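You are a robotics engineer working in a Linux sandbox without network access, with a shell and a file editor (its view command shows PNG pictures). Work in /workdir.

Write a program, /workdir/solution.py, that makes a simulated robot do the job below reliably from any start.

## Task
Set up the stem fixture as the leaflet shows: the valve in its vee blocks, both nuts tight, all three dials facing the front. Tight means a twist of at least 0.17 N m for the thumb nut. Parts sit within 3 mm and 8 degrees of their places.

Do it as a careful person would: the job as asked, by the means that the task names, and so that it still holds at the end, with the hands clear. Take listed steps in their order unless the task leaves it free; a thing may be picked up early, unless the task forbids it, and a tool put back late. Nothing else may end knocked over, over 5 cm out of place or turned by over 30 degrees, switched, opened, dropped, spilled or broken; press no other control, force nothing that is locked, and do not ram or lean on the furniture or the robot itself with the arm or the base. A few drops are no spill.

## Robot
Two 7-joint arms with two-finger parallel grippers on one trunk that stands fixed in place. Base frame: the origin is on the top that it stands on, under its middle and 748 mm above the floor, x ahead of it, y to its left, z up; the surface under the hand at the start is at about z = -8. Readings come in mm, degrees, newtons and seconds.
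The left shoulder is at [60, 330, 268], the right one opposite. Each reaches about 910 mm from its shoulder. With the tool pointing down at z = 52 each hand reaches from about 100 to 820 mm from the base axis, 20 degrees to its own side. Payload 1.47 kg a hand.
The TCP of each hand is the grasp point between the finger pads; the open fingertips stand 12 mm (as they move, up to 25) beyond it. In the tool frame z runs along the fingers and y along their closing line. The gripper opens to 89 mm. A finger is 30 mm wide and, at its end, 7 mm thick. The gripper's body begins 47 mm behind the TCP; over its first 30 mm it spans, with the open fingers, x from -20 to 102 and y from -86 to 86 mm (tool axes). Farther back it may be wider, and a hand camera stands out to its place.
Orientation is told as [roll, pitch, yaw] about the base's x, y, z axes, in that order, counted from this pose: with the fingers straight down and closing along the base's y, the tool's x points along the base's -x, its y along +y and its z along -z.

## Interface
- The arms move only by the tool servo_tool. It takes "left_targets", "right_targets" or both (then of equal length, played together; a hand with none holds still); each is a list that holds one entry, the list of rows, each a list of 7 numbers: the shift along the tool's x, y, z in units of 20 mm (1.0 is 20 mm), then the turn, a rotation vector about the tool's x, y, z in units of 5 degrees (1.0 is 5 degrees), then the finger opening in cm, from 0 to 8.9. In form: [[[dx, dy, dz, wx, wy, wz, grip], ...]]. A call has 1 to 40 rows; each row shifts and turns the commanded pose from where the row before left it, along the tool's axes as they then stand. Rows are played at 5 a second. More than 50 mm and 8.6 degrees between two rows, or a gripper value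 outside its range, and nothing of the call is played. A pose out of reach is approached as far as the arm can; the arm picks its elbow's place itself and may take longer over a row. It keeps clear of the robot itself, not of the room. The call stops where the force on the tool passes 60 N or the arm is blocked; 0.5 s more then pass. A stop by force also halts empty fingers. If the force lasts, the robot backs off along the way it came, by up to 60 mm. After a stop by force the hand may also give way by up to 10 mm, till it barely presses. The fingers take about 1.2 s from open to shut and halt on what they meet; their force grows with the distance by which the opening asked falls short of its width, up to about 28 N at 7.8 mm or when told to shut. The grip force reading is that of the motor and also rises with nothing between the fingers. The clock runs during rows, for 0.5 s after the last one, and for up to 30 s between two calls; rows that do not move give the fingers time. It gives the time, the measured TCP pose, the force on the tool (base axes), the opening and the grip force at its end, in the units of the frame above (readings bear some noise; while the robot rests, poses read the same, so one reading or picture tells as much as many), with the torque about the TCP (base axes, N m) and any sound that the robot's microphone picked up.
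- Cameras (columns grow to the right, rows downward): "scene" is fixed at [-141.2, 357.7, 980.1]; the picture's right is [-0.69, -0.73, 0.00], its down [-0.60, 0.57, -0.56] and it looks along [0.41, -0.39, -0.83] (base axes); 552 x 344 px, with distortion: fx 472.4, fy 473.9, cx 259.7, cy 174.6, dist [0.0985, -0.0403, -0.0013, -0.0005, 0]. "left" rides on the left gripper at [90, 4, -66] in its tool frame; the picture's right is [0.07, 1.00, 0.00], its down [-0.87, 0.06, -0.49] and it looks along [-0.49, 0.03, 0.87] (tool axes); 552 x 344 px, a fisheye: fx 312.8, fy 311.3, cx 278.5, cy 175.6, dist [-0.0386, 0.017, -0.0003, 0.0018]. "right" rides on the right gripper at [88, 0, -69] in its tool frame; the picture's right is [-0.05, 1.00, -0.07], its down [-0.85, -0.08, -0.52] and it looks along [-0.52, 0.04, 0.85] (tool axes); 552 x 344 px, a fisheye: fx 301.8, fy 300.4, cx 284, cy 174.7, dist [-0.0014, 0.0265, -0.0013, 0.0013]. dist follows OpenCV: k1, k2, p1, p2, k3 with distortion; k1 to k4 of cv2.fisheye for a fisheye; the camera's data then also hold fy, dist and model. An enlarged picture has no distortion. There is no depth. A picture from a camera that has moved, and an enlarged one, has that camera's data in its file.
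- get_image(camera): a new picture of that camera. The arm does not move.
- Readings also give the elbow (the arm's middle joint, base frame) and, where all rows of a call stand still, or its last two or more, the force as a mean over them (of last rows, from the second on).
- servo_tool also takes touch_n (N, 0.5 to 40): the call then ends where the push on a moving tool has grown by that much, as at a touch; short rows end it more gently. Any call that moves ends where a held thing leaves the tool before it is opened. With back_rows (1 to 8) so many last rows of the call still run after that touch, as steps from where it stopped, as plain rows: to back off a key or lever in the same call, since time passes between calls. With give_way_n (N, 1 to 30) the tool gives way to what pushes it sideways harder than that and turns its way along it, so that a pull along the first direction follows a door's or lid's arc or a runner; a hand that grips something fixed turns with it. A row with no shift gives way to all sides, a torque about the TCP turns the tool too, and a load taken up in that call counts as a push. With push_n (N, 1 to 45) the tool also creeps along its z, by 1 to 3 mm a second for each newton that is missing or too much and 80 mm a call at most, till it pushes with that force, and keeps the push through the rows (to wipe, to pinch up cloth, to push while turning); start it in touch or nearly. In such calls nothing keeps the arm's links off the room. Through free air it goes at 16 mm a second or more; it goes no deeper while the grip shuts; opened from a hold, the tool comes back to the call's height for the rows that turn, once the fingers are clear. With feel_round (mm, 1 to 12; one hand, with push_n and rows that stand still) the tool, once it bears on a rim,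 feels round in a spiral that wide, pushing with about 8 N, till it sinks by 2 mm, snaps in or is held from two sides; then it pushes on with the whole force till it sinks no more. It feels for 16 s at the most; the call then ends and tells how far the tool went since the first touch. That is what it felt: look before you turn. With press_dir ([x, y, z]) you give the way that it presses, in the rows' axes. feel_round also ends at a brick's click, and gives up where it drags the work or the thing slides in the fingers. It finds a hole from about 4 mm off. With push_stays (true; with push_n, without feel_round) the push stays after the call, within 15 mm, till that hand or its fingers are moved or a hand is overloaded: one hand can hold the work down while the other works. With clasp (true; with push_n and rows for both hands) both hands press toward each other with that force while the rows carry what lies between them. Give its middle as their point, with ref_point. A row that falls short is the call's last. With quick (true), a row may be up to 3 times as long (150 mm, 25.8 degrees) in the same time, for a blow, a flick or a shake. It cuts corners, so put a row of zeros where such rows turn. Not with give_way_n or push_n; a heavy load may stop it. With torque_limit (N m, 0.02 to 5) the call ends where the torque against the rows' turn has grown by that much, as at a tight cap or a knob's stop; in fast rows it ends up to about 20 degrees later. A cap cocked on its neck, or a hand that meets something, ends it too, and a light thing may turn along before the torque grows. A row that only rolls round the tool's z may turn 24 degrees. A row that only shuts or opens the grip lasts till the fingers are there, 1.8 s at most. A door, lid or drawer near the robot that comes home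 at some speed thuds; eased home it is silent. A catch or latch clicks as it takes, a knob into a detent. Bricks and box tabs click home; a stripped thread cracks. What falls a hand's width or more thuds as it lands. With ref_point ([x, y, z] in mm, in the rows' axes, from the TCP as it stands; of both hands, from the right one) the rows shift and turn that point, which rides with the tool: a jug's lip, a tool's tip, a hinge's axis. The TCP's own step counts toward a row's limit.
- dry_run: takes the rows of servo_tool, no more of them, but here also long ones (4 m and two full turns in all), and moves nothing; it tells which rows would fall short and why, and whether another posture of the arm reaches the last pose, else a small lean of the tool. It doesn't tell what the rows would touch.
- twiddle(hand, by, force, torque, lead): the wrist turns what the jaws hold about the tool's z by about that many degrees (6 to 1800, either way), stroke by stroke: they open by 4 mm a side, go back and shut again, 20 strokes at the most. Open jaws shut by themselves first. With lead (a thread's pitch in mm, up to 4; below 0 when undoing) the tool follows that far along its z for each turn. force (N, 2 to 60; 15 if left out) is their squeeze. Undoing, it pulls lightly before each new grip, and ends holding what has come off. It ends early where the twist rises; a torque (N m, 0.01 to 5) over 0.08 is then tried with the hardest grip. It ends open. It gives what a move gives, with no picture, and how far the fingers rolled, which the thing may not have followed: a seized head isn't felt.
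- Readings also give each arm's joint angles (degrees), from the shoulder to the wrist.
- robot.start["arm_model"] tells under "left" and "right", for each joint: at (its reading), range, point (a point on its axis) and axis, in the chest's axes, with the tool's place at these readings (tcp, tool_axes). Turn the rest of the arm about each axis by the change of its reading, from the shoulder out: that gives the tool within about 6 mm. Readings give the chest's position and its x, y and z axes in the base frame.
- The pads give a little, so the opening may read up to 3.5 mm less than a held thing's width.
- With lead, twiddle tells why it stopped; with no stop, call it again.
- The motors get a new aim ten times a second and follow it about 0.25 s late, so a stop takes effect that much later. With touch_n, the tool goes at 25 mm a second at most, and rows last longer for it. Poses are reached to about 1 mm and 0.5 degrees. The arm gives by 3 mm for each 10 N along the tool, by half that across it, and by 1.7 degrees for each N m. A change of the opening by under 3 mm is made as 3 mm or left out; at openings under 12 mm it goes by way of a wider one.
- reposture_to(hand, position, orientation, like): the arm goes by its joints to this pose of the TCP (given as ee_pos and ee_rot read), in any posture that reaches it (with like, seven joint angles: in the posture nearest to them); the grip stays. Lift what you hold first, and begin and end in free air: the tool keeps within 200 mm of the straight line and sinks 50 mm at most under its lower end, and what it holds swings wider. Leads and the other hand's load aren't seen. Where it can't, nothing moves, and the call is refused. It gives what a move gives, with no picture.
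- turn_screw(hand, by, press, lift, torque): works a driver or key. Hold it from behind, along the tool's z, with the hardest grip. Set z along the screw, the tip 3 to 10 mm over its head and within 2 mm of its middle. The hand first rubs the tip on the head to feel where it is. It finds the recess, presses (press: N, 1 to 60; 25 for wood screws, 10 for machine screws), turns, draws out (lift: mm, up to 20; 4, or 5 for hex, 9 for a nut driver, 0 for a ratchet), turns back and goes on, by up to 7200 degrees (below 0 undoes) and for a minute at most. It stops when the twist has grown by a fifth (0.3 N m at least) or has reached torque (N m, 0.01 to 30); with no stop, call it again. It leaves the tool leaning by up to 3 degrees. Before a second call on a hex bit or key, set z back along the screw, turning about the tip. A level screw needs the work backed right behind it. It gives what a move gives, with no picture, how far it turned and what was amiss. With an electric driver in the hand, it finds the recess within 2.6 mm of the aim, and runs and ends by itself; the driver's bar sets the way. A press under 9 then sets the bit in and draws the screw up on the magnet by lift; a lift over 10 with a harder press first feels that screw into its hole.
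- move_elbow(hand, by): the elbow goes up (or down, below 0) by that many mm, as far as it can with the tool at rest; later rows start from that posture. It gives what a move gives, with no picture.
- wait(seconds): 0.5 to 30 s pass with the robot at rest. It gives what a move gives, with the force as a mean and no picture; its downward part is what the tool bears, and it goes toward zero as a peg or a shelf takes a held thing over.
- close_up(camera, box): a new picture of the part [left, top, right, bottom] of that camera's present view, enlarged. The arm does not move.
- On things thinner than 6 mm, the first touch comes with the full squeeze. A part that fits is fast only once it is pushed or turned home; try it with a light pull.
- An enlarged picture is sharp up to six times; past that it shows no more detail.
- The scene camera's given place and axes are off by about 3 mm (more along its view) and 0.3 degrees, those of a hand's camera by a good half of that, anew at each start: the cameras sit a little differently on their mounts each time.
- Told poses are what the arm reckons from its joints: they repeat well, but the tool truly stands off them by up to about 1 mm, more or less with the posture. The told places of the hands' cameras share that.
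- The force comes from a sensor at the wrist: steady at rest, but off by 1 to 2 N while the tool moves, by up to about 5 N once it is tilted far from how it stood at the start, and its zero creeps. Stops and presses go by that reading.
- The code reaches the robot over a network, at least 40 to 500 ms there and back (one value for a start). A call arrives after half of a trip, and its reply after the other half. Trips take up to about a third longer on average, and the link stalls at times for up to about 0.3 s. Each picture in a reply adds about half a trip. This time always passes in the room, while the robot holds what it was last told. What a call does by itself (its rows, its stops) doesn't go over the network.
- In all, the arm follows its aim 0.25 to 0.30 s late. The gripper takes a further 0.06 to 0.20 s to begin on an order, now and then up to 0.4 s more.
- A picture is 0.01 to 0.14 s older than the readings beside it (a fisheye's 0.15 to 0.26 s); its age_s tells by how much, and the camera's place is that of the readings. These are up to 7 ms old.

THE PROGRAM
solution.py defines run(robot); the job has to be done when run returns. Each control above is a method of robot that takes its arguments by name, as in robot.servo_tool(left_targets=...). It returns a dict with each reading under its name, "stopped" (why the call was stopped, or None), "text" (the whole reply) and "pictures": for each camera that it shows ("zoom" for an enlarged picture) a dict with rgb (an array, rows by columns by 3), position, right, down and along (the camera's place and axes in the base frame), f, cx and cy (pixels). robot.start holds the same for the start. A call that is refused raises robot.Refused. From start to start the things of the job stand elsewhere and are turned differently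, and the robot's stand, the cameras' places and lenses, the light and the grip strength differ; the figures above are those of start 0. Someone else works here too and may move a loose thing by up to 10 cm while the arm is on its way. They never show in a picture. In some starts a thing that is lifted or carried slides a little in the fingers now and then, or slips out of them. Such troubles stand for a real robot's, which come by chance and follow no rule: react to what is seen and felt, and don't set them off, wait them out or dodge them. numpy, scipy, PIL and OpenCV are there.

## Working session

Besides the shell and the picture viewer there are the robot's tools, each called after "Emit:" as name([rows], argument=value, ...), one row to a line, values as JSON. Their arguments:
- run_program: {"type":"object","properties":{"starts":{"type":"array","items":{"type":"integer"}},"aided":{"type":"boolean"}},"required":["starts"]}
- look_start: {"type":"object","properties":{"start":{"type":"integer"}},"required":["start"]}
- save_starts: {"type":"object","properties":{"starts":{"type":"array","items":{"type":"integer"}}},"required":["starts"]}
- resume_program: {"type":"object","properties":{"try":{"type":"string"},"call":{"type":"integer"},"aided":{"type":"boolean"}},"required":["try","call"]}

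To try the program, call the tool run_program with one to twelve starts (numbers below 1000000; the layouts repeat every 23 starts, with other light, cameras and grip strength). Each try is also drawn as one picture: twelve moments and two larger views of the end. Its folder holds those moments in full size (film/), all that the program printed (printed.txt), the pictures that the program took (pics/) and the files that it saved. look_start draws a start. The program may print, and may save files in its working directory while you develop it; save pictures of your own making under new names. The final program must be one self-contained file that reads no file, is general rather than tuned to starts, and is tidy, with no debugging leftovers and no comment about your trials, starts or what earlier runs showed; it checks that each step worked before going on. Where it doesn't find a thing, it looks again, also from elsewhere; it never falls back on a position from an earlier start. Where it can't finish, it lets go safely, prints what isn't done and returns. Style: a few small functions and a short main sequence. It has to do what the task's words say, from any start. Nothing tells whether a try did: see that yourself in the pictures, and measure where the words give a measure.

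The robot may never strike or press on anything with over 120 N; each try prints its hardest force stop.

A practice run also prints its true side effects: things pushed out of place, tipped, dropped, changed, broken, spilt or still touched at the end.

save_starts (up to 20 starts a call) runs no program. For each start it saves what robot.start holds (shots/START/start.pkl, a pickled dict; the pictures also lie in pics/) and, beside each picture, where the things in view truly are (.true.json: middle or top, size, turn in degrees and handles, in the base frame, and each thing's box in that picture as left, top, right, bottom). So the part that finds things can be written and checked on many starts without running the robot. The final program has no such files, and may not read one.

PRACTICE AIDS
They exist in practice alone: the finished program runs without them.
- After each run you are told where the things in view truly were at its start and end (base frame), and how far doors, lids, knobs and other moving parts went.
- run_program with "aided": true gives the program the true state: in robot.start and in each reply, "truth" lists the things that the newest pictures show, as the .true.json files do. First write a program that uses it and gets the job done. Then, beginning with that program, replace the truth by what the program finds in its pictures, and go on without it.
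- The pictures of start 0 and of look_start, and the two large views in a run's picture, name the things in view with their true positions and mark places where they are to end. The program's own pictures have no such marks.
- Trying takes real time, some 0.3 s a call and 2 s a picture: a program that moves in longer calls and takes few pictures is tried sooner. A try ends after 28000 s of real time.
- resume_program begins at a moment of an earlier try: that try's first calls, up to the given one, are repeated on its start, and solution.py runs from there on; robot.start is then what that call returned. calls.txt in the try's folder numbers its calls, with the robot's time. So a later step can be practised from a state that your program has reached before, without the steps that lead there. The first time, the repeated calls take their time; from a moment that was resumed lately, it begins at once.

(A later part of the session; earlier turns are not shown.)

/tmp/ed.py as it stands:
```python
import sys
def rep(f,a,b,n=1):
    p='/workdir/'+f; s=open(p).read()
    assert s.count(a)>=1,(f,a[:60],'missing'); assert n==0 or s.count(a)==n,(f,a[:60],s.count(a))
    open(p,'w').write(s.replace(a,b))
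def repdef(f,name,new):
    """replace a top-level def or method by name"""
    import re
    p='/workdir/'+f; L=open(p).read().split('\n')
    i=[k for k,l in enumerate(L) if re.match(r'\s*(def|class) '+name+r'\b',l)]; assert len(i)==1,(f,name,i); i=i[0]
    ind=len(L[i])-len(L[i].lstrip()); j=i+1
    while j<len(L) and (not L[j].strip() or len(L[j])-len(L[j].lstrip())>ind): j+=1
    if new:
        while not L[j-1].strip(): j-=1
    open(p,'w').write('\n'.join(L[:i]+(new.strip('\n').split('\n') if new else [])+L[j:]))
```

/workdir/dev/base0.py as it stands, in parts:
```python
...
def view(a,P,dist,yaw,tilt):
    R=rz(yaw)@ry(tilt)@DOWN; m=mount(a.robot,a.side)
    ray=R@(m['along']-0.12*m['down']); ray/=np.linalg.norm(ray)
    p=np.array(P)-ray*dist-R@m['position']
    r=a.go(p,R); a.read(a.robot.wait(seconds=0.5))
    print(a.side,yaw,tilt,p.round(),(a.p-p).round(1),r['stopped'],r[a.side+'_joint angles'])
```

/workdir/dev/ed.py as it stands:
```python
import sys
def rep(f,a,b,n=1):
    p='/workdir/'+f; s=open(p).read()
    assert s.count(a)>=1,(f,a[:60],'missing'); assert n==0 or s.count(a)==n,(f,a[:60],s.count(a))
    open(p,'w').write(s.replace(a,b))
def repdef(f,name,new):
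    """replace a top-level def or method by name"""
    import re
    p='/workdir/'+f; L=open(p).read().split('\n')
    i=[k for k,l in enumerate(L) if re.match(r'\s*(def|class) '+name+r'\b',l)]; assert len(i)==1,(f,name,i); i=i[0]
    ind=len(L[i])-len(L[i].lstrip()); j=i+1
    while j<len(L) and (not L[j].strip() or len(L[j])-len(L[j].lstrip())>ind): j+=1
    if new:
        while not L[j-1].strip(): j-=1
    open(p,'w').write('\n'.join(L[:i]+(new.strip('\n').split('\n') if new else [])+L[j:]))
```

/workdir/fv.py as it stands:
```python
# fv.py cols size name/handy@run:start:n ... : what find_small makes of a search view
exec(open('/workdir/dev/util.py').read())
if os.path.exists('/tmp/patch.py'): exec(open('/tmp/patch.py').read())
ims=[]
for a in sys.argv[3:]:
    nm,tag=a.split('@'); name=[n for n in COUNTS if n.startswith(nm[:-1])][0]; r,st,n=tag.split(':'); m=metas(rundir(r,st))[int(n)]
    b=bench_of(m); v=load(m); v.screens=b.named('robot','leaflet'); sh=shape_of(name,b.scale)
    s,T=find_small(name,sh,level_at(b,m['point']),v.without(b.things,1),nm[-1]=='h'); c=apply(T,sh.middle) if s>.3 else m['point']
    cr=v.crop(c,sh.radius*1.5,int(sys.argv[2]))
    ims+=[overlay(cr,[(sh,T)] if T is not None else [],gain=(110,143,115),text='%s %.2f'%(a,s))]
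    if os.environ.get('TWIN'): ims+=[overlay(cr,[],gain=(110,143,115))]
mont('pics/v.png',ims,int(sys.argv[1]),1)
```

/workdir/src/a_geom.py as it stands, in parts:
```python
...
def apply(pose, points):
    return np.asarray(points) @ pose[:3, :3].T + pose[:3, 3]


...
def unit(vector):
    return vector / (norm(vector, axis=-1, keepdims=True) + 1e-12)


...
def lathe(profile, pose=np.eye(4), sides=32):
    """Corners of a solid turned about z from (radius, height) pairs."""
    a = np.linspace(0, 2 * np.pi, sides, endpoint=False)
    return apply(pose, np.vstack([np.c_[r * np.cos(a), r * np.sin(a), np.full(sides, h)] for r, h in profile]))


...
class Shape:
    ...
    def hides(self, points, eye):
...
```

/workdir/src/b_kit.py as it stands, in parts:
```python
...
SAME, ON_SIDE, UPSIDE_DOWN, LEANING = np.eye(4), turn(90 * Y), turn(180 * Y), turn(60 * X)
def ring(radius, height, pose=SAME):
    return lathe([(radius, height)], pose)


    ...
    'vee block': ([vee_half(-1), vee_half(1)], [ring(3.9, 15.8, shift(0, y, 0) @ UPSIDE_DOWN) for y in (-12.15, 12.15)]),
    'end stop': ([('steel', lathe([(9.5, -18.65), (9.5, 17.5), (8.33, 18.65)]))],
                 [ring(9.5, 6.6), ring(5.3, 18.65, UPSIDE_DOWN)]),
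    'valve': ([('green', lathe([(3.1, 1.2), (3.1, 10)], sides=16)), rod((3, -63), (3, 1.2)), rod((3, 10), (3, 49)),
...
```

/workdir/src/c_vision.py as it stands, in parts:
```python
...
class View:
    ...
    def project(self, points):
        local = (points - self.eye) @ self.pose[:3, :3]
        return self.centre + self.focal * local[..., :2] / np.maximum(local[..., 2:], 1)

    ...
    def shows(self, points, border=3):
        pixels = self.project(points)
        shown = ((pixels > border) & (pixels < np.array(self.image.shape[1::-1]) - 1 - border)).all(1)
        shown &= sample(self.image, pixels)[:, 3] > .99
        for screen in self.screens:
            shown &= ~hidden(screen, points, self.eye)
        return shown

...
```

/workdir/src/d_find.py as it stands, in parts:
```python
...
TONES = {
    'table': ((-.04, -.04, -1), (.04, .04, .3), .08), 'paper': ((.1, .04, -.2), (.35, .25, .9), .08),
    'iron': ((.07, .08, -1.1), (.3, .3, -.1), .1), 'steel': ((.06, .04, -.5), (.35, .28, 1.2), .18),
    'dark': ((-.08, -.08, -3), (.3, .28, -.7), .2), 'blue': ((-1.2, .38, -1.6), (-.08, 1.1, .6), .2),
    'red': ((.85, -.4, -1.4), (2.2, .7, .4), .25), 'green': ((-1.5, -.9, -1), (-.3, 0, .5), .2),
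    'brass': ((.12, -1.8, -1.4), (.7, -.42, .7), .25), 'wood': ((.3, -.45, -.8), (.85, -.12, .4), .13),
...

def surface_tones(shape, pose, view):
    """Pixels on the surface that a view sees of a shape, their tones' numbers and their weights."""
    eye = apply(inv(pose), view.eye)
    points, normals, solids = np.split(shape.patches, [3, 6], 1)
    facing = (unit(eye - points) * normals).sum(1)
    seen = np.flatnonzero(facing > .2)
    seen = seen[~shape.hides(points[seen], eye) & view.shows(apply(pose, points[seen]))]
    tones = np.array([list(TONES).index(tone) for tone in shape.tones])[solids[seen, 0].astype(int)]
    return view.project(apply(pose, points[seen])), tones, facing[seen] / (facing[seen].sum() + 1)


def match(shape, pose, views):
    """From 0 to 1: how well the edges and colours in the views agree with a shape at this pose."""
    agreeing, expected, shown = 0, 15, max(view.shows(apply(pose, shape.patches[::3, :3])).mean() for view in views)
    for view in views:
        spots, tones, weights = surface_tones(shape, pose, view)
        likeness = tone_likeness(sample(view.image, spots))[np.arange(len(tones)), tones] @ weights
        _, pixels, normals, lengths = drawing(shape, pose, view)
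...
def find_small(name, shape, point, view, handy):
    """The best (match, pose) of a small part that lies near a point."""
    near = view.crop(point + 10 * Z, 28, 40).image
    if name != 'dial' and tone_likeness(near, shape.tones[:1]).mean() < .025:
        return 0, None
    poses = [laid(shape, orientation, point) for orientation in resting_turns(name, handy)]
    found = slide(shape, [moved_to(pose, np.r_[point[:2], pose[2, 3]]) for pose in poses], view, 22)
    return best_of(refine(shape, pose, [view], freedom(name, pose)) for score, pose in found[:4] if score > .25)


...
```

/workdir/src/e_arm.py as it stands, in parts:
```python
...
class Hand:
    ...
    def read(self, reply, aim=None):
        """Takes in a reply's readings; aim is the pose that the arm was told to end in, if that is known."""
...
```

View /workdir/pics/v.png

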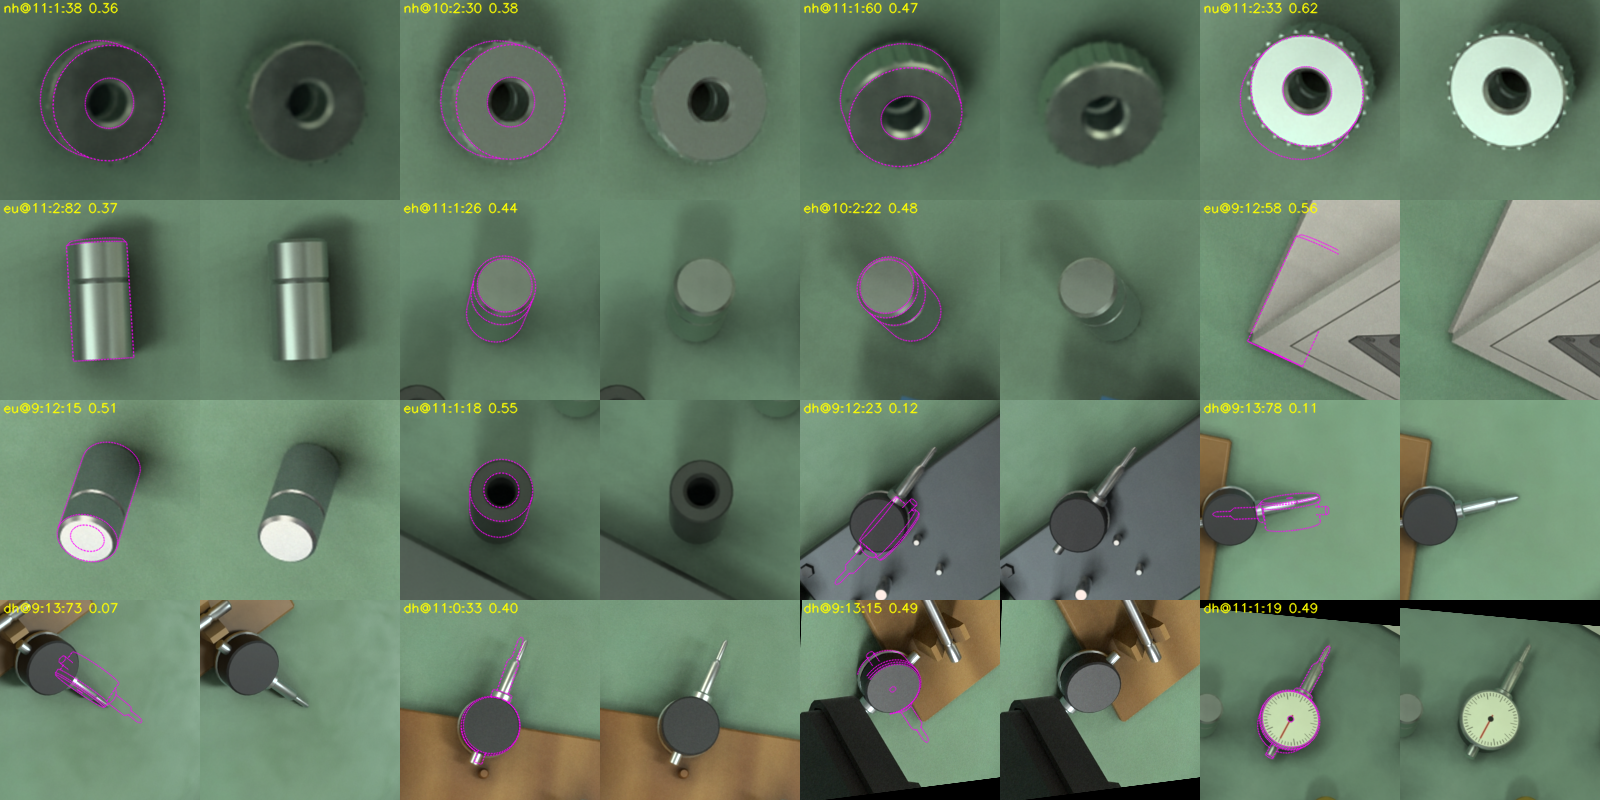

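```bash
cd /workdir && python3 - <<'E'
exec(open('/workdir/dev/ed.py').read())
repdef('src/d_find.py','surface_tones','''
def surface_tones(shape, pose, view):
    """Pixels on the surface that a view sees of a shape, their tones' numbers and their weights.

    Bright metal that mirrors the table counts for little.
    """
    eye = apply(inv(pose), view.eye)
    points, normals, solids = np.split(shape.patches, [3, 6], 1)
    solids, sight = solids[:, 0].astype(int), unit(eye - points)
    facing = (sight * normals).sum(1)
    mirrors_table = (2 * facing[:, None] * normals - sight) @ pose[2, :3] < 0
    weights = facing * np.where(mirrors_table & np.isin(shape.tones, ('steel', 'brass'))[solids], .15, 1)
    seen = np.flatnonzero(facing > .2)
    seen = seen[~shape.hides(points[seen], eye) & view.shows(apply(pose, points[seen]))]
    tones = np.array([list(TONES).index(tone) for tone in shape.tones])[solids[seen]]
    return view.project(apply(pose, points[seen])), tones, weights[seen] / (weights[seen].sum() + 1)
''')
rep('src/d_find.py',"'steel': ((.06, .04, -.5)","'steel': ((.06, .04, -.9)")
rep('src/d_find.py',"for pose in poses], view, 22)","for pose in poses], view,\n                  max(22, .9 * shape.radius))")
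rep('src/b_kit.py',"""lathe([(9.5, -18.65), (9.5, 17.5), (8.33, 18.65)]))],
                 [ring(9.5, 6.6), ring(5.3, 18.65, UPSIDE_DOWN)]),""","""lathe([(9.4, -18.65), (9.4, 17.5), (8.3, 18.65)]))],
                 [ring(9.4, z * side, pose) for z, side, pose in ((5.9, 1, SAME), (7.3, -1, UPSIDE_DOWN))]
                 + [ring(5.3, 18.65, UPSIDE_DOWN)]),""")
E
grep -n "def loop_edges" -A6 src/a_geom.py; TWIN=1 python3 fv.py 6 260 eu@11:2:82 eu@11:2:65 eh@9:12:15
```

```text
119:def loop_edges(loop, pitch):
120-    normal = unit(np.cross(loop[1] - loop[0], loop[2] - loop[1]))
121-    sides = zip(loop, np.roll(loop, -1, 0))
122-    return np.array([row for a, b in sides for row in edge_samples(a, b, [normal, normal], pitch)])
123-
124-
125-class Shape:
```

View /workdir/pics/v.png

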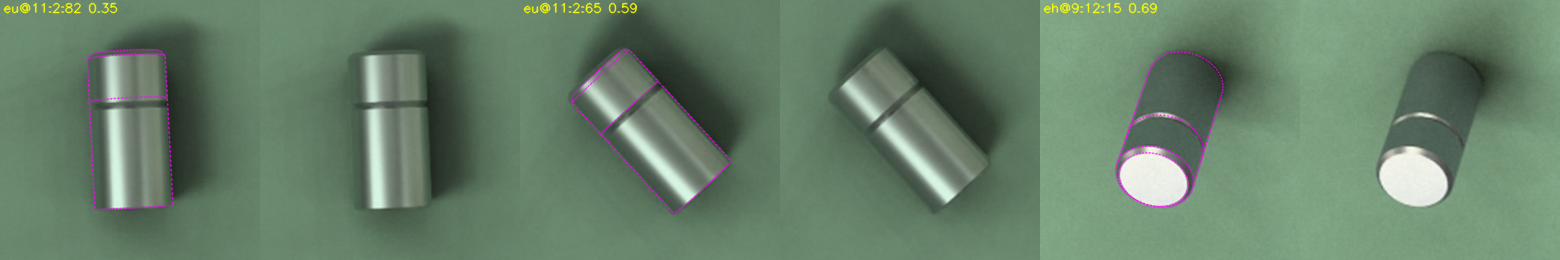

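```bash
cd /workdir && wc -l src/*.py dev/*.py && cat src/a_geom.py src/b_kit.py
```

```text
  198 src/a_geom.py
  116 src/b_kit.py
  134 src/c_vision.py
  182 src/d_find.py
  217 src/e_arm.py
   85 src/f_bench.py
  190 src/g_survey.py
   95 src/h_plan.py
  171 src/i_carry.py
  127 src/j_job.py
   53 dev/base0.py
   89 dev/debug.py
   15 dev/ed.py
   59 dev/util.py
   10 dev/x_nut.py
   10 dev/x_open.py
    8 dev/x_survey.py
   20 dev/x_trace.py
 1779 total
"""Sets up the stem fixture: finds the parts with the hand cameras and fits them in the leaflet's order.

Lengths are in mm and angles in degrees; a pose is a 4 x 4 matrix in the base frame.
"""
from contextlib import suppress
from dataclasses import dataclass
from functools import cached_property, lru_cache
from itertools import product

import cv2
import numpy as np
from numpy.lib.stride_tricks import sliding_window_view
from numpy.linalg import inv, norm
from scipy.spatial import ConvexHull
from scipy.spatial.transform import Rotation

# ---------------------------------------------------------------- poses

X, Y, Z = np.eye(3)


def shift(x, y, z):
    pose = np.eye(4)
    pose[:3, 3] = x, y, z
    return pose


def turn(vector):
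    pose = np.eye(4)
    pose[:3, :3] = cv2.Rodrigues(np.radians(np.asarray(vector, float)))[0]
    return pose


def nudge(step):
    """The pose that shifts by step[:3] and turns by the rotation vector step[3:6]."""
    return shift(*step[:3]) @ turn(step[3:6])


def moved_to(pose, point):
    return shift(*(point - pose[:3, 3])) @ pose


def apply(pose, points):
    return np.asarray(points) @ pose[:3, :3].T + pose[:3, 3]


def apply_each(poses, point):
    return poses[:, :3, :3] @ point + poses[:, :3, 3]


def rotation_vector(pose):
    return Rotation.from_matrix(pose[..., :3, :3]).as_rotvec(degrees=True)


def unit(vector):
    return vector / (norm(vector, axis=-1, keepdims=True) + 1e-12)


def angle(a, b):
    return np.degrees(np.arccos(np.clip((unit(a) * unit(b)).sum(-1), -1, 1)))


def bearing(vector):
    return np.degrees(np.arctan2(vector[..., 1], vector[..., 0]))


def distance(a, b):
    return norm(a[:3, 3] - b[:3, 3])


def swing(a, b):
    """The least turn that takes direction a to direction b."""
    return turn(unit(np.cross(a, b)) * angle(a, b))


def spins(count, span=360):
    return np.array([turn(Z * span * k / count) for k in range(count)])


# ---------------------------------------------------------------- shapes

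def box(xs, ys, zs):
    return np.array(list(product(xs, ys, zs)), float)


def lathe(profile, pose=np.eye(4), sides=32):
    """Corners of a solid turned about z from (radius, height) pairs."""
    a = np.linspace(0, 2 * np.pi, sides, endpoint=False)
    return apply(pose, np.vstack([np.c_[r * np.cos(a), r * np.sin(a), np.full(sides, h)] for r, h in profile]))


def surface_samples(hull, pitch):
    """Points spread evenly over a convex hull, each with its outward normal."""
    corners = hull.points[hull.simplices]
    areas = norm(np.cross(corners[:, 1] - corners[:, 0], corners[:, 2] - corners[:, 0]), axis=1) / 2
    random = np.random.default_rng(0)
    faces = random.choice(len(areas), int(5 * hull.area / pitch ** 2) + 1, p=areas / areas.sum())
    points = np.einsum('nk,nkd->nd', random.dirichlet([1, 1, 1], len(faces)), corners[faces])
    kept = np.unique(np.round(points / pitch), axis=0, return_index=True)[1]
    return np.c_[points, hull.equations[faces, :3]][kept]


def edge_samples(a, b, normals, pitch):
    """Rows of (point, tangent, the normals of both faces) along the edge from a to b."""
    count = int(np.ceil(norm(b - a) / pitch))
    return [[a + (b - a) * (k + .5) / count, (b - a) / count, *normals] for k in range(count)]


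def hull_edges(hull, pitch):
    samples = []
    for face, others in enumerate(hull.neighbors):
        for corner, other in enumerate(others):
            normals = hull.equations[[face, other], :3]
            if face < other and normals[0] @ normals[1] < .9999:
                samples += edge_samples(*hull.points[np.delete(hull.simplices[face], corner)], normals, pitch)
    return np.array(samples)


def loop_edges(loop, pitch):
    normal = unit(np.cross(loop[1] - loop[0], loop[2] - loop[1]))
    sides = zip(loop, np.roll(loop, -1, 0))
    return np.array([row for a, b in sides for row in edge_samples(a, b, [normal, normal], pitch)])


class Shape:
    """Convex solids, each of one tone, with marks (rims of holes, labels) as loops on their faces."""

    def __init__(self, solids, marks=(), scale=1.):
        self.tones = [tone for tone, _ in solids]
        self.solids = [corners * scale for _, corners in solids]
        self.corners = np.vstack(self.solids)
        self.middle = (self.corners.min(0) + self.corners.max(0)) / 2
        self.radius = norm(self.corners - self.middle, axis=1).max()
        self.hulls = [ConvexHull(corners) for corners in self.solids]
        self.planes = [np.unique(hull.equations.round(5), axis=0) for hull in self.hulls]
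        self.marks = [loop * scale for loop in marks]

    def outside(self, points, but=None):
        """How far points lie outside the solids (a lower bound)."""
        gaps = [(points @ p[:, :3].T + p[:, 3]).max(1) for k, p in enumerate(self.planes) if k != but]
        return np.min(gaps, 0) if gaps else np.ones(len(points))

    @cached_property
    def edges(self):
        rows = [hull_edges(hull, self.radius / 18) for hull in self.hulls]
        rows = np.vstack([r[self.outside(r[:, 0], but=k) > .05] for k, r in enumerate(rows)])
        creased = angle(rows[:, 2], rows[:, 3]) > 35
        rows = np.vstack([rows] + [loop_edges(loop, self.radius / 18) for loop in self.marks])
        return *rows.transpose(1, 0, 2).copy(), np.r_[creased, np.ones(len(rows) - len(creased), bool)]

    @cached_property
    def patches(self):
        """A few rows of (point, normal, number of the solid) on the outer surface."""
        pitch = np.sqrt(sum(hull.area for hull in self.hulls) / 160)
        rows = [surface_samples(hull, pitch) for hull in self.hulls]
        return np.vstack([np.insert(r, 6, k, 1)[self.outside(r[:, :3], but=k) > .05] for k, r in enumerate(rows)])

    @cached_property
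    def skin(self):
        """Points all over the surface, closer together on the small solids."""
        pitches = [np.clip(np.sqrt(hull.area) / 16, 3, 9) for hull in self.hulls]
        return np.vstack([self.corners] + [surface_samples(h, p)[:, :3] for h, p in zip(self.hulls, pitches)])

    def hides(self, points, eye):
        hidden = np.zeros(len(points), bool)
        for planes in self.planes:
            near = points @ planes[:, :3].T + planes[:, 3] + .2
            far = planes[:, :3] @ eye + planes[:, 3] + .2
            cut = near / (near - far + 1e-9)
            hidden |= np.where(near > far, cut, 0).max(1, initial=0) < np.where(near > far, 1, cut).min(1, initial=1)
        return hidden

    def outline(self, eye):
        """Points and tangents of the edges that an eye sees."""
        points, tangents, left, right, creased = self.edges
        front = [np.einsum('nd,nd->n', eye - points, normals) > 0 for normals in (left, right)]
        drawn = np.flatnonzero((front[0] != front[1]) | (creased & front[0]))
        drawn = drawn[~self.hides(points[drawn], eye)]
        return points[drawn], tangents[drawn]


@dataclass(eq=False)
class Thing:
    name: str
    shape: Shape
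    pose: np.ndarray
    fixed: bool = False

    @property
    def middle(self):
        return apply(self.pose, self.shape.middle)


def hidden(thing, points, eye):
    back = inv(thing.pose)
    return thing.shape.hides(apply(back, points), apply(back, eye))


# ---------------------------------------------------------------- the kit, at scale 1
# The plate's x runs to the right and its y to the back as seen from the front, the side with the label.
# A dial's z runs up its stem and it faces along its -y. The valve's head lies along its z.

PLATE_TOP, PIN_TOP, STOP_PIN_TOP, STUD_TOP = 19., 29.7, 42.3, 97.3
STUDS, STOP_PINS, VEE_PINS, GAUGE_HOLES = (-105., 105.), (-78.9, 67.7), (-43., 43.), (-43., 43., 0.)
BRIDGE_TOP = PLATE_TOP + 49.7 + 11.4
SAME, ON_SIDE, UPSIDE_DOWN, LEANING = np.eye(4), turn(90 * Y), turn(180 * Y), turn(60 * X)


def ring(radius, height, pose=SAME):
    return lathe([(radius, height)], pose)


def pin(x, y, radius, top, chamfer):
    return 'steel', lathe([(radius, PLATE_TOP), (radius, top - chamfer), (radius - chamfer, top)], shift(x, y, 0), 16)


def rod(*profile):
    return 'steel', lathe(profile, sides=16)


def vee_half(side):
    section = (0, -15.8), (19.6, -15.8), (19.6, 15.8), (9.1, 15.8), (0, 6.8)
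    return 'blue', np.array([(x, side * y, z) for x in (-9.4, 9.4) for y, z in section])


DRAWINGS = {
    'plate': ([('iron', np.vstack([box([-126.6, 126.6], [-47, 47], [5.5, 17.1]),
                                   box([-124.7, 124.7], [-45.1, 45.1], [PLATE_TOP])]))]
              + [pin(x, 0, 3.7, STUD_TOP, .9) for x in STUDS] + [pin(x, 0, 3.7, STOP_PIN_TOP, .6) for x in STOP_PINS]
              + [pin(x, y, 2.25, PIN_TOP, .6) for x in VEE_PINS for y in (-12.15, 12.15)]
              + [('dark', lathe([(4.4, 0), (4.4, 22)], shift(x, y, 0), 12))
                 for x in (-116.4, 116.4) for y in (-36.6, 36.6)],
              [np.array([[-42, -47, 6.5], [42, -47, 6.5], [42, -47, 15], [-42, -47, 15]])]),
    'tray': ([('wood', box([-102.5, 102.5], [-106, 106], [0, 7.5])), ('wood', box([-94, 94], [53, 79.7], [7.5, 47]))]
             + [('wood', lathe([(2.8, 7.5), (2.8, 15)], shift(x, -13.5, 0), 12)) for x in (-70.3, 0, 70.3)]
             + [('wood', np.array([(x + dx, -74.2 + side * y, z) for dx in (-5, 5)
                                   for y, z in ((0, 7.5), (13, 7.5), (13, 33), (9.5, 33), (0, 23.5))]))
                for x in (-40, 46) for side in (-1, 1)],
             [ring(4.7, 47, shift(x, 66.2, 0)) for x in (-70.3, 0, 70.3)]),
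    'leaflet': ([('paper', np.vstack([apply(LEANING, box([-202, 202], [0, 289], [0])), box([-190, 190], [190], [0])]))], []),
    'leaflet edge': ([('paper', apply(LEANING, box([-200, 200], [0, 40], [-.5, 0]))),
                      ('table', box([-200, 200], [-30, -.6], [-.3, 0]))], []),
    'wall': ([('paper', box([-1200, 1200], [215, 700], [0, 1500]))], []),
    'vee block': ([vee_half(-1), vee_half(1)], [ring(3.9, 15.8, shift(0, y, 0) @ UPSIDE_DOWN) for y in (-12.15, 12.15)]),
    'end stop': ([('steel', lathe([(9.4, -18.65), (9.4, 17.5), (8.3, 18.65)]))],
                 [ring(9.4, z * side, pose) for z, side, pose in ((5.9, 1, SAME), (7.3, -1, UPSIDE_DOWN))]
                 + [ring(5.3, 18.65, UPSIDE_DOWN)]),
    'valve': ([('green', lathe([(3.1, 1.2), (3.1, 10)], sides=16)), rod((3, -63), (3, 1.2)), rod((3, 10), (3, 49)),
               rod((3, 49), (7.3, 56.2)), ('steel', lathe([(7.3, 56.2), (15.8, 61.2), (15.8, 63)]))],
              [ring(3.1, z * side, pose) for z in (1.2, 10) for side, pose in ((1, SAME), (-1, UPSIDE_DOWN))]),
    'pillar': ([('dark', lathe([(8.7, -24.85), (9.2, -24.35), (9.2, 24.35), (8.7, 24.85)]))],
               [ring(5.35, 24.85, pose) for pose in (SAME, UPSIDE_DOWN)]),
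    'bridge': ([('red', box([-118.4, 118.4], [-14.8, 14.8], [-5.7, 5.7]))],
               [ring(5.4 if x in STUDS else 7.8, 5.7, shift(x, 0, 0) @ pose)
                for x in STUDS + GAUGE_HOLES for pose in (SAME, UPSIDE_DOWN)]),
    'nut': ([('steel', lathe([(12, -1.9), (11.5, 7.15)])), ('steel', lathe([(7.8, -7.15), (7.8, -1.9)]))],
            [ring(5, 7.15, pose) for pose in (SAME, UPSIDE_DOWN)]),
    'bush': ([('brass', lathe([(10.3, 1.7), (10.3, 9), (9.8, 9.5)])), ('brass', lathe([(6.3, -9.5), (6.4, 1.7)]))],
             [ring(5.4, 9.5), ring(4.3, 9.5, UPSIDE_DOWN)]),
    'dial': ([('dark', lathe([(17.7, -8.9), (17.7, 5.2)], turn(90 * X))),
              ('paper', lathe([(19, 5.2), (19, 7.9), (18, 8.9)], turn(90 * X))),
              rod((2.5, 17), (2.5, 25.2)), rod((6.4, -17.6), (6.4, -22.2)),
              rod((3.8, -22.2), (3.8, -43), (1.7, -46)), rod((1.7, -46), (1.7, -57.5), (.8, -60))],
             [ring(1.9, 8.9, turn(90 * X))]),
}
COUNTS = {'vee block': 2, 'end stop': 2, 'valve': 1, 'pillar': 2, 'bridge': 1, 'nut': 2, 'bush': 3, 'dial': 3}
ROUND, SUPPORTS = ('end stop', 'valve', 'pillar', 'nut', 'bush'), ('plate', 'tray')

# The ways in which a part can lie, from the handiest to the least handy.
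RESTS = {
    'vee block': [SAME, ON_SIDE, turn(90 * X), UPSIDE_DOWN],
    'end stop': [SAME, ON_SIDE, UPSIDE_DOWN],
    'valve': [turn(84 * Y), ON_SIDE, UPSIDE_DOWN],
    'pillar': [SAME, ON_SIDE],
    'bridge': [SAME, turn(90 * X)],
    'nut': [SAME, ON_SIDE, UPSIDE_DOWN, turn(52 * Y)],
    'bush': [SAME, ON_SIDE, UPSIDE_DOWN, turn(71 * Y)],
    'dial': [turn(75 * Y), turn(75 * Y) @ turn(180 * Z), turn(-90 * X), turn(90 * X)],
}

# Where a part can be gripped: the middle between the pads (x, z), the closing line's turn from y, the width,
# the half sizes of the patch that a pad can touch (across and along z), and the cost of choosing that grip.
GRIPS = {
    'vee block': [(0, 0, 90, 18.8, 15, 15, 0), (0, 0, 0, 39.2, 9, 15, .1)],
    'end stop': [(0, 0, 0, 18.9, 0, 18, 0)],
    'valve': [(0, z, 0, 7, 0, 13, abs(z - 6) / 40) for z in (-6, 6, 16, 28)],
    'pillar': [(0, 0, 0, 18.4, 0, 24, 0)],
    'bridge': [(x, 0, 0, 29.6, 15, 5.5, abs(x) / 30) for x in (-44, -22, 0, 22, 44)],
    'nut': [(0, 2.6, 0, 23.6, 0, 4.5, 0)],
    'bush': [(0, 5.5, 0, 20.4, 0, 3.8, 0), (0, -3.9, 0, 12.7, 0, 5.5, .3)],
    'dial': [(0, 0, 0, 17.8, 11, 15, 0), (0, 0, 90, 37.5, 8.8, 0, .2)],
}


@lru_cache
def shape_of(name, scale):
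    return Shape(*DRAWINGS[name], scale)


def symmetries(name):
    """The turns that leave a part looking the same."""
    turns = spins(24 if name in ROUND else 1 if name == 'dial' else 2)
    return np.vstack([turns, turns @ UPSIDE_DOWN]) if name in ('pillar', 'bridge') else turns


def resting_turns(name, handy):
    """The orientations in which to look for a part: the usual ones or the others."""
    rests = RESTS[name][:1] if handy else RESTS[name][1:]
    if name == 'dial':
        rests = RESTS[name] if handy else [SAME] + [turn(lean * Y) @ spin for lean in (70, 100) for spin in spins(8)]
    count, span = (15, 180) if name in ('vee block', 'pillar') else (30, 360)
    return [spin @ rest for rest in rests for spin in spins(1 if name in ROUND and abs(rest[2, 2]) > .99 else count, span)]
```

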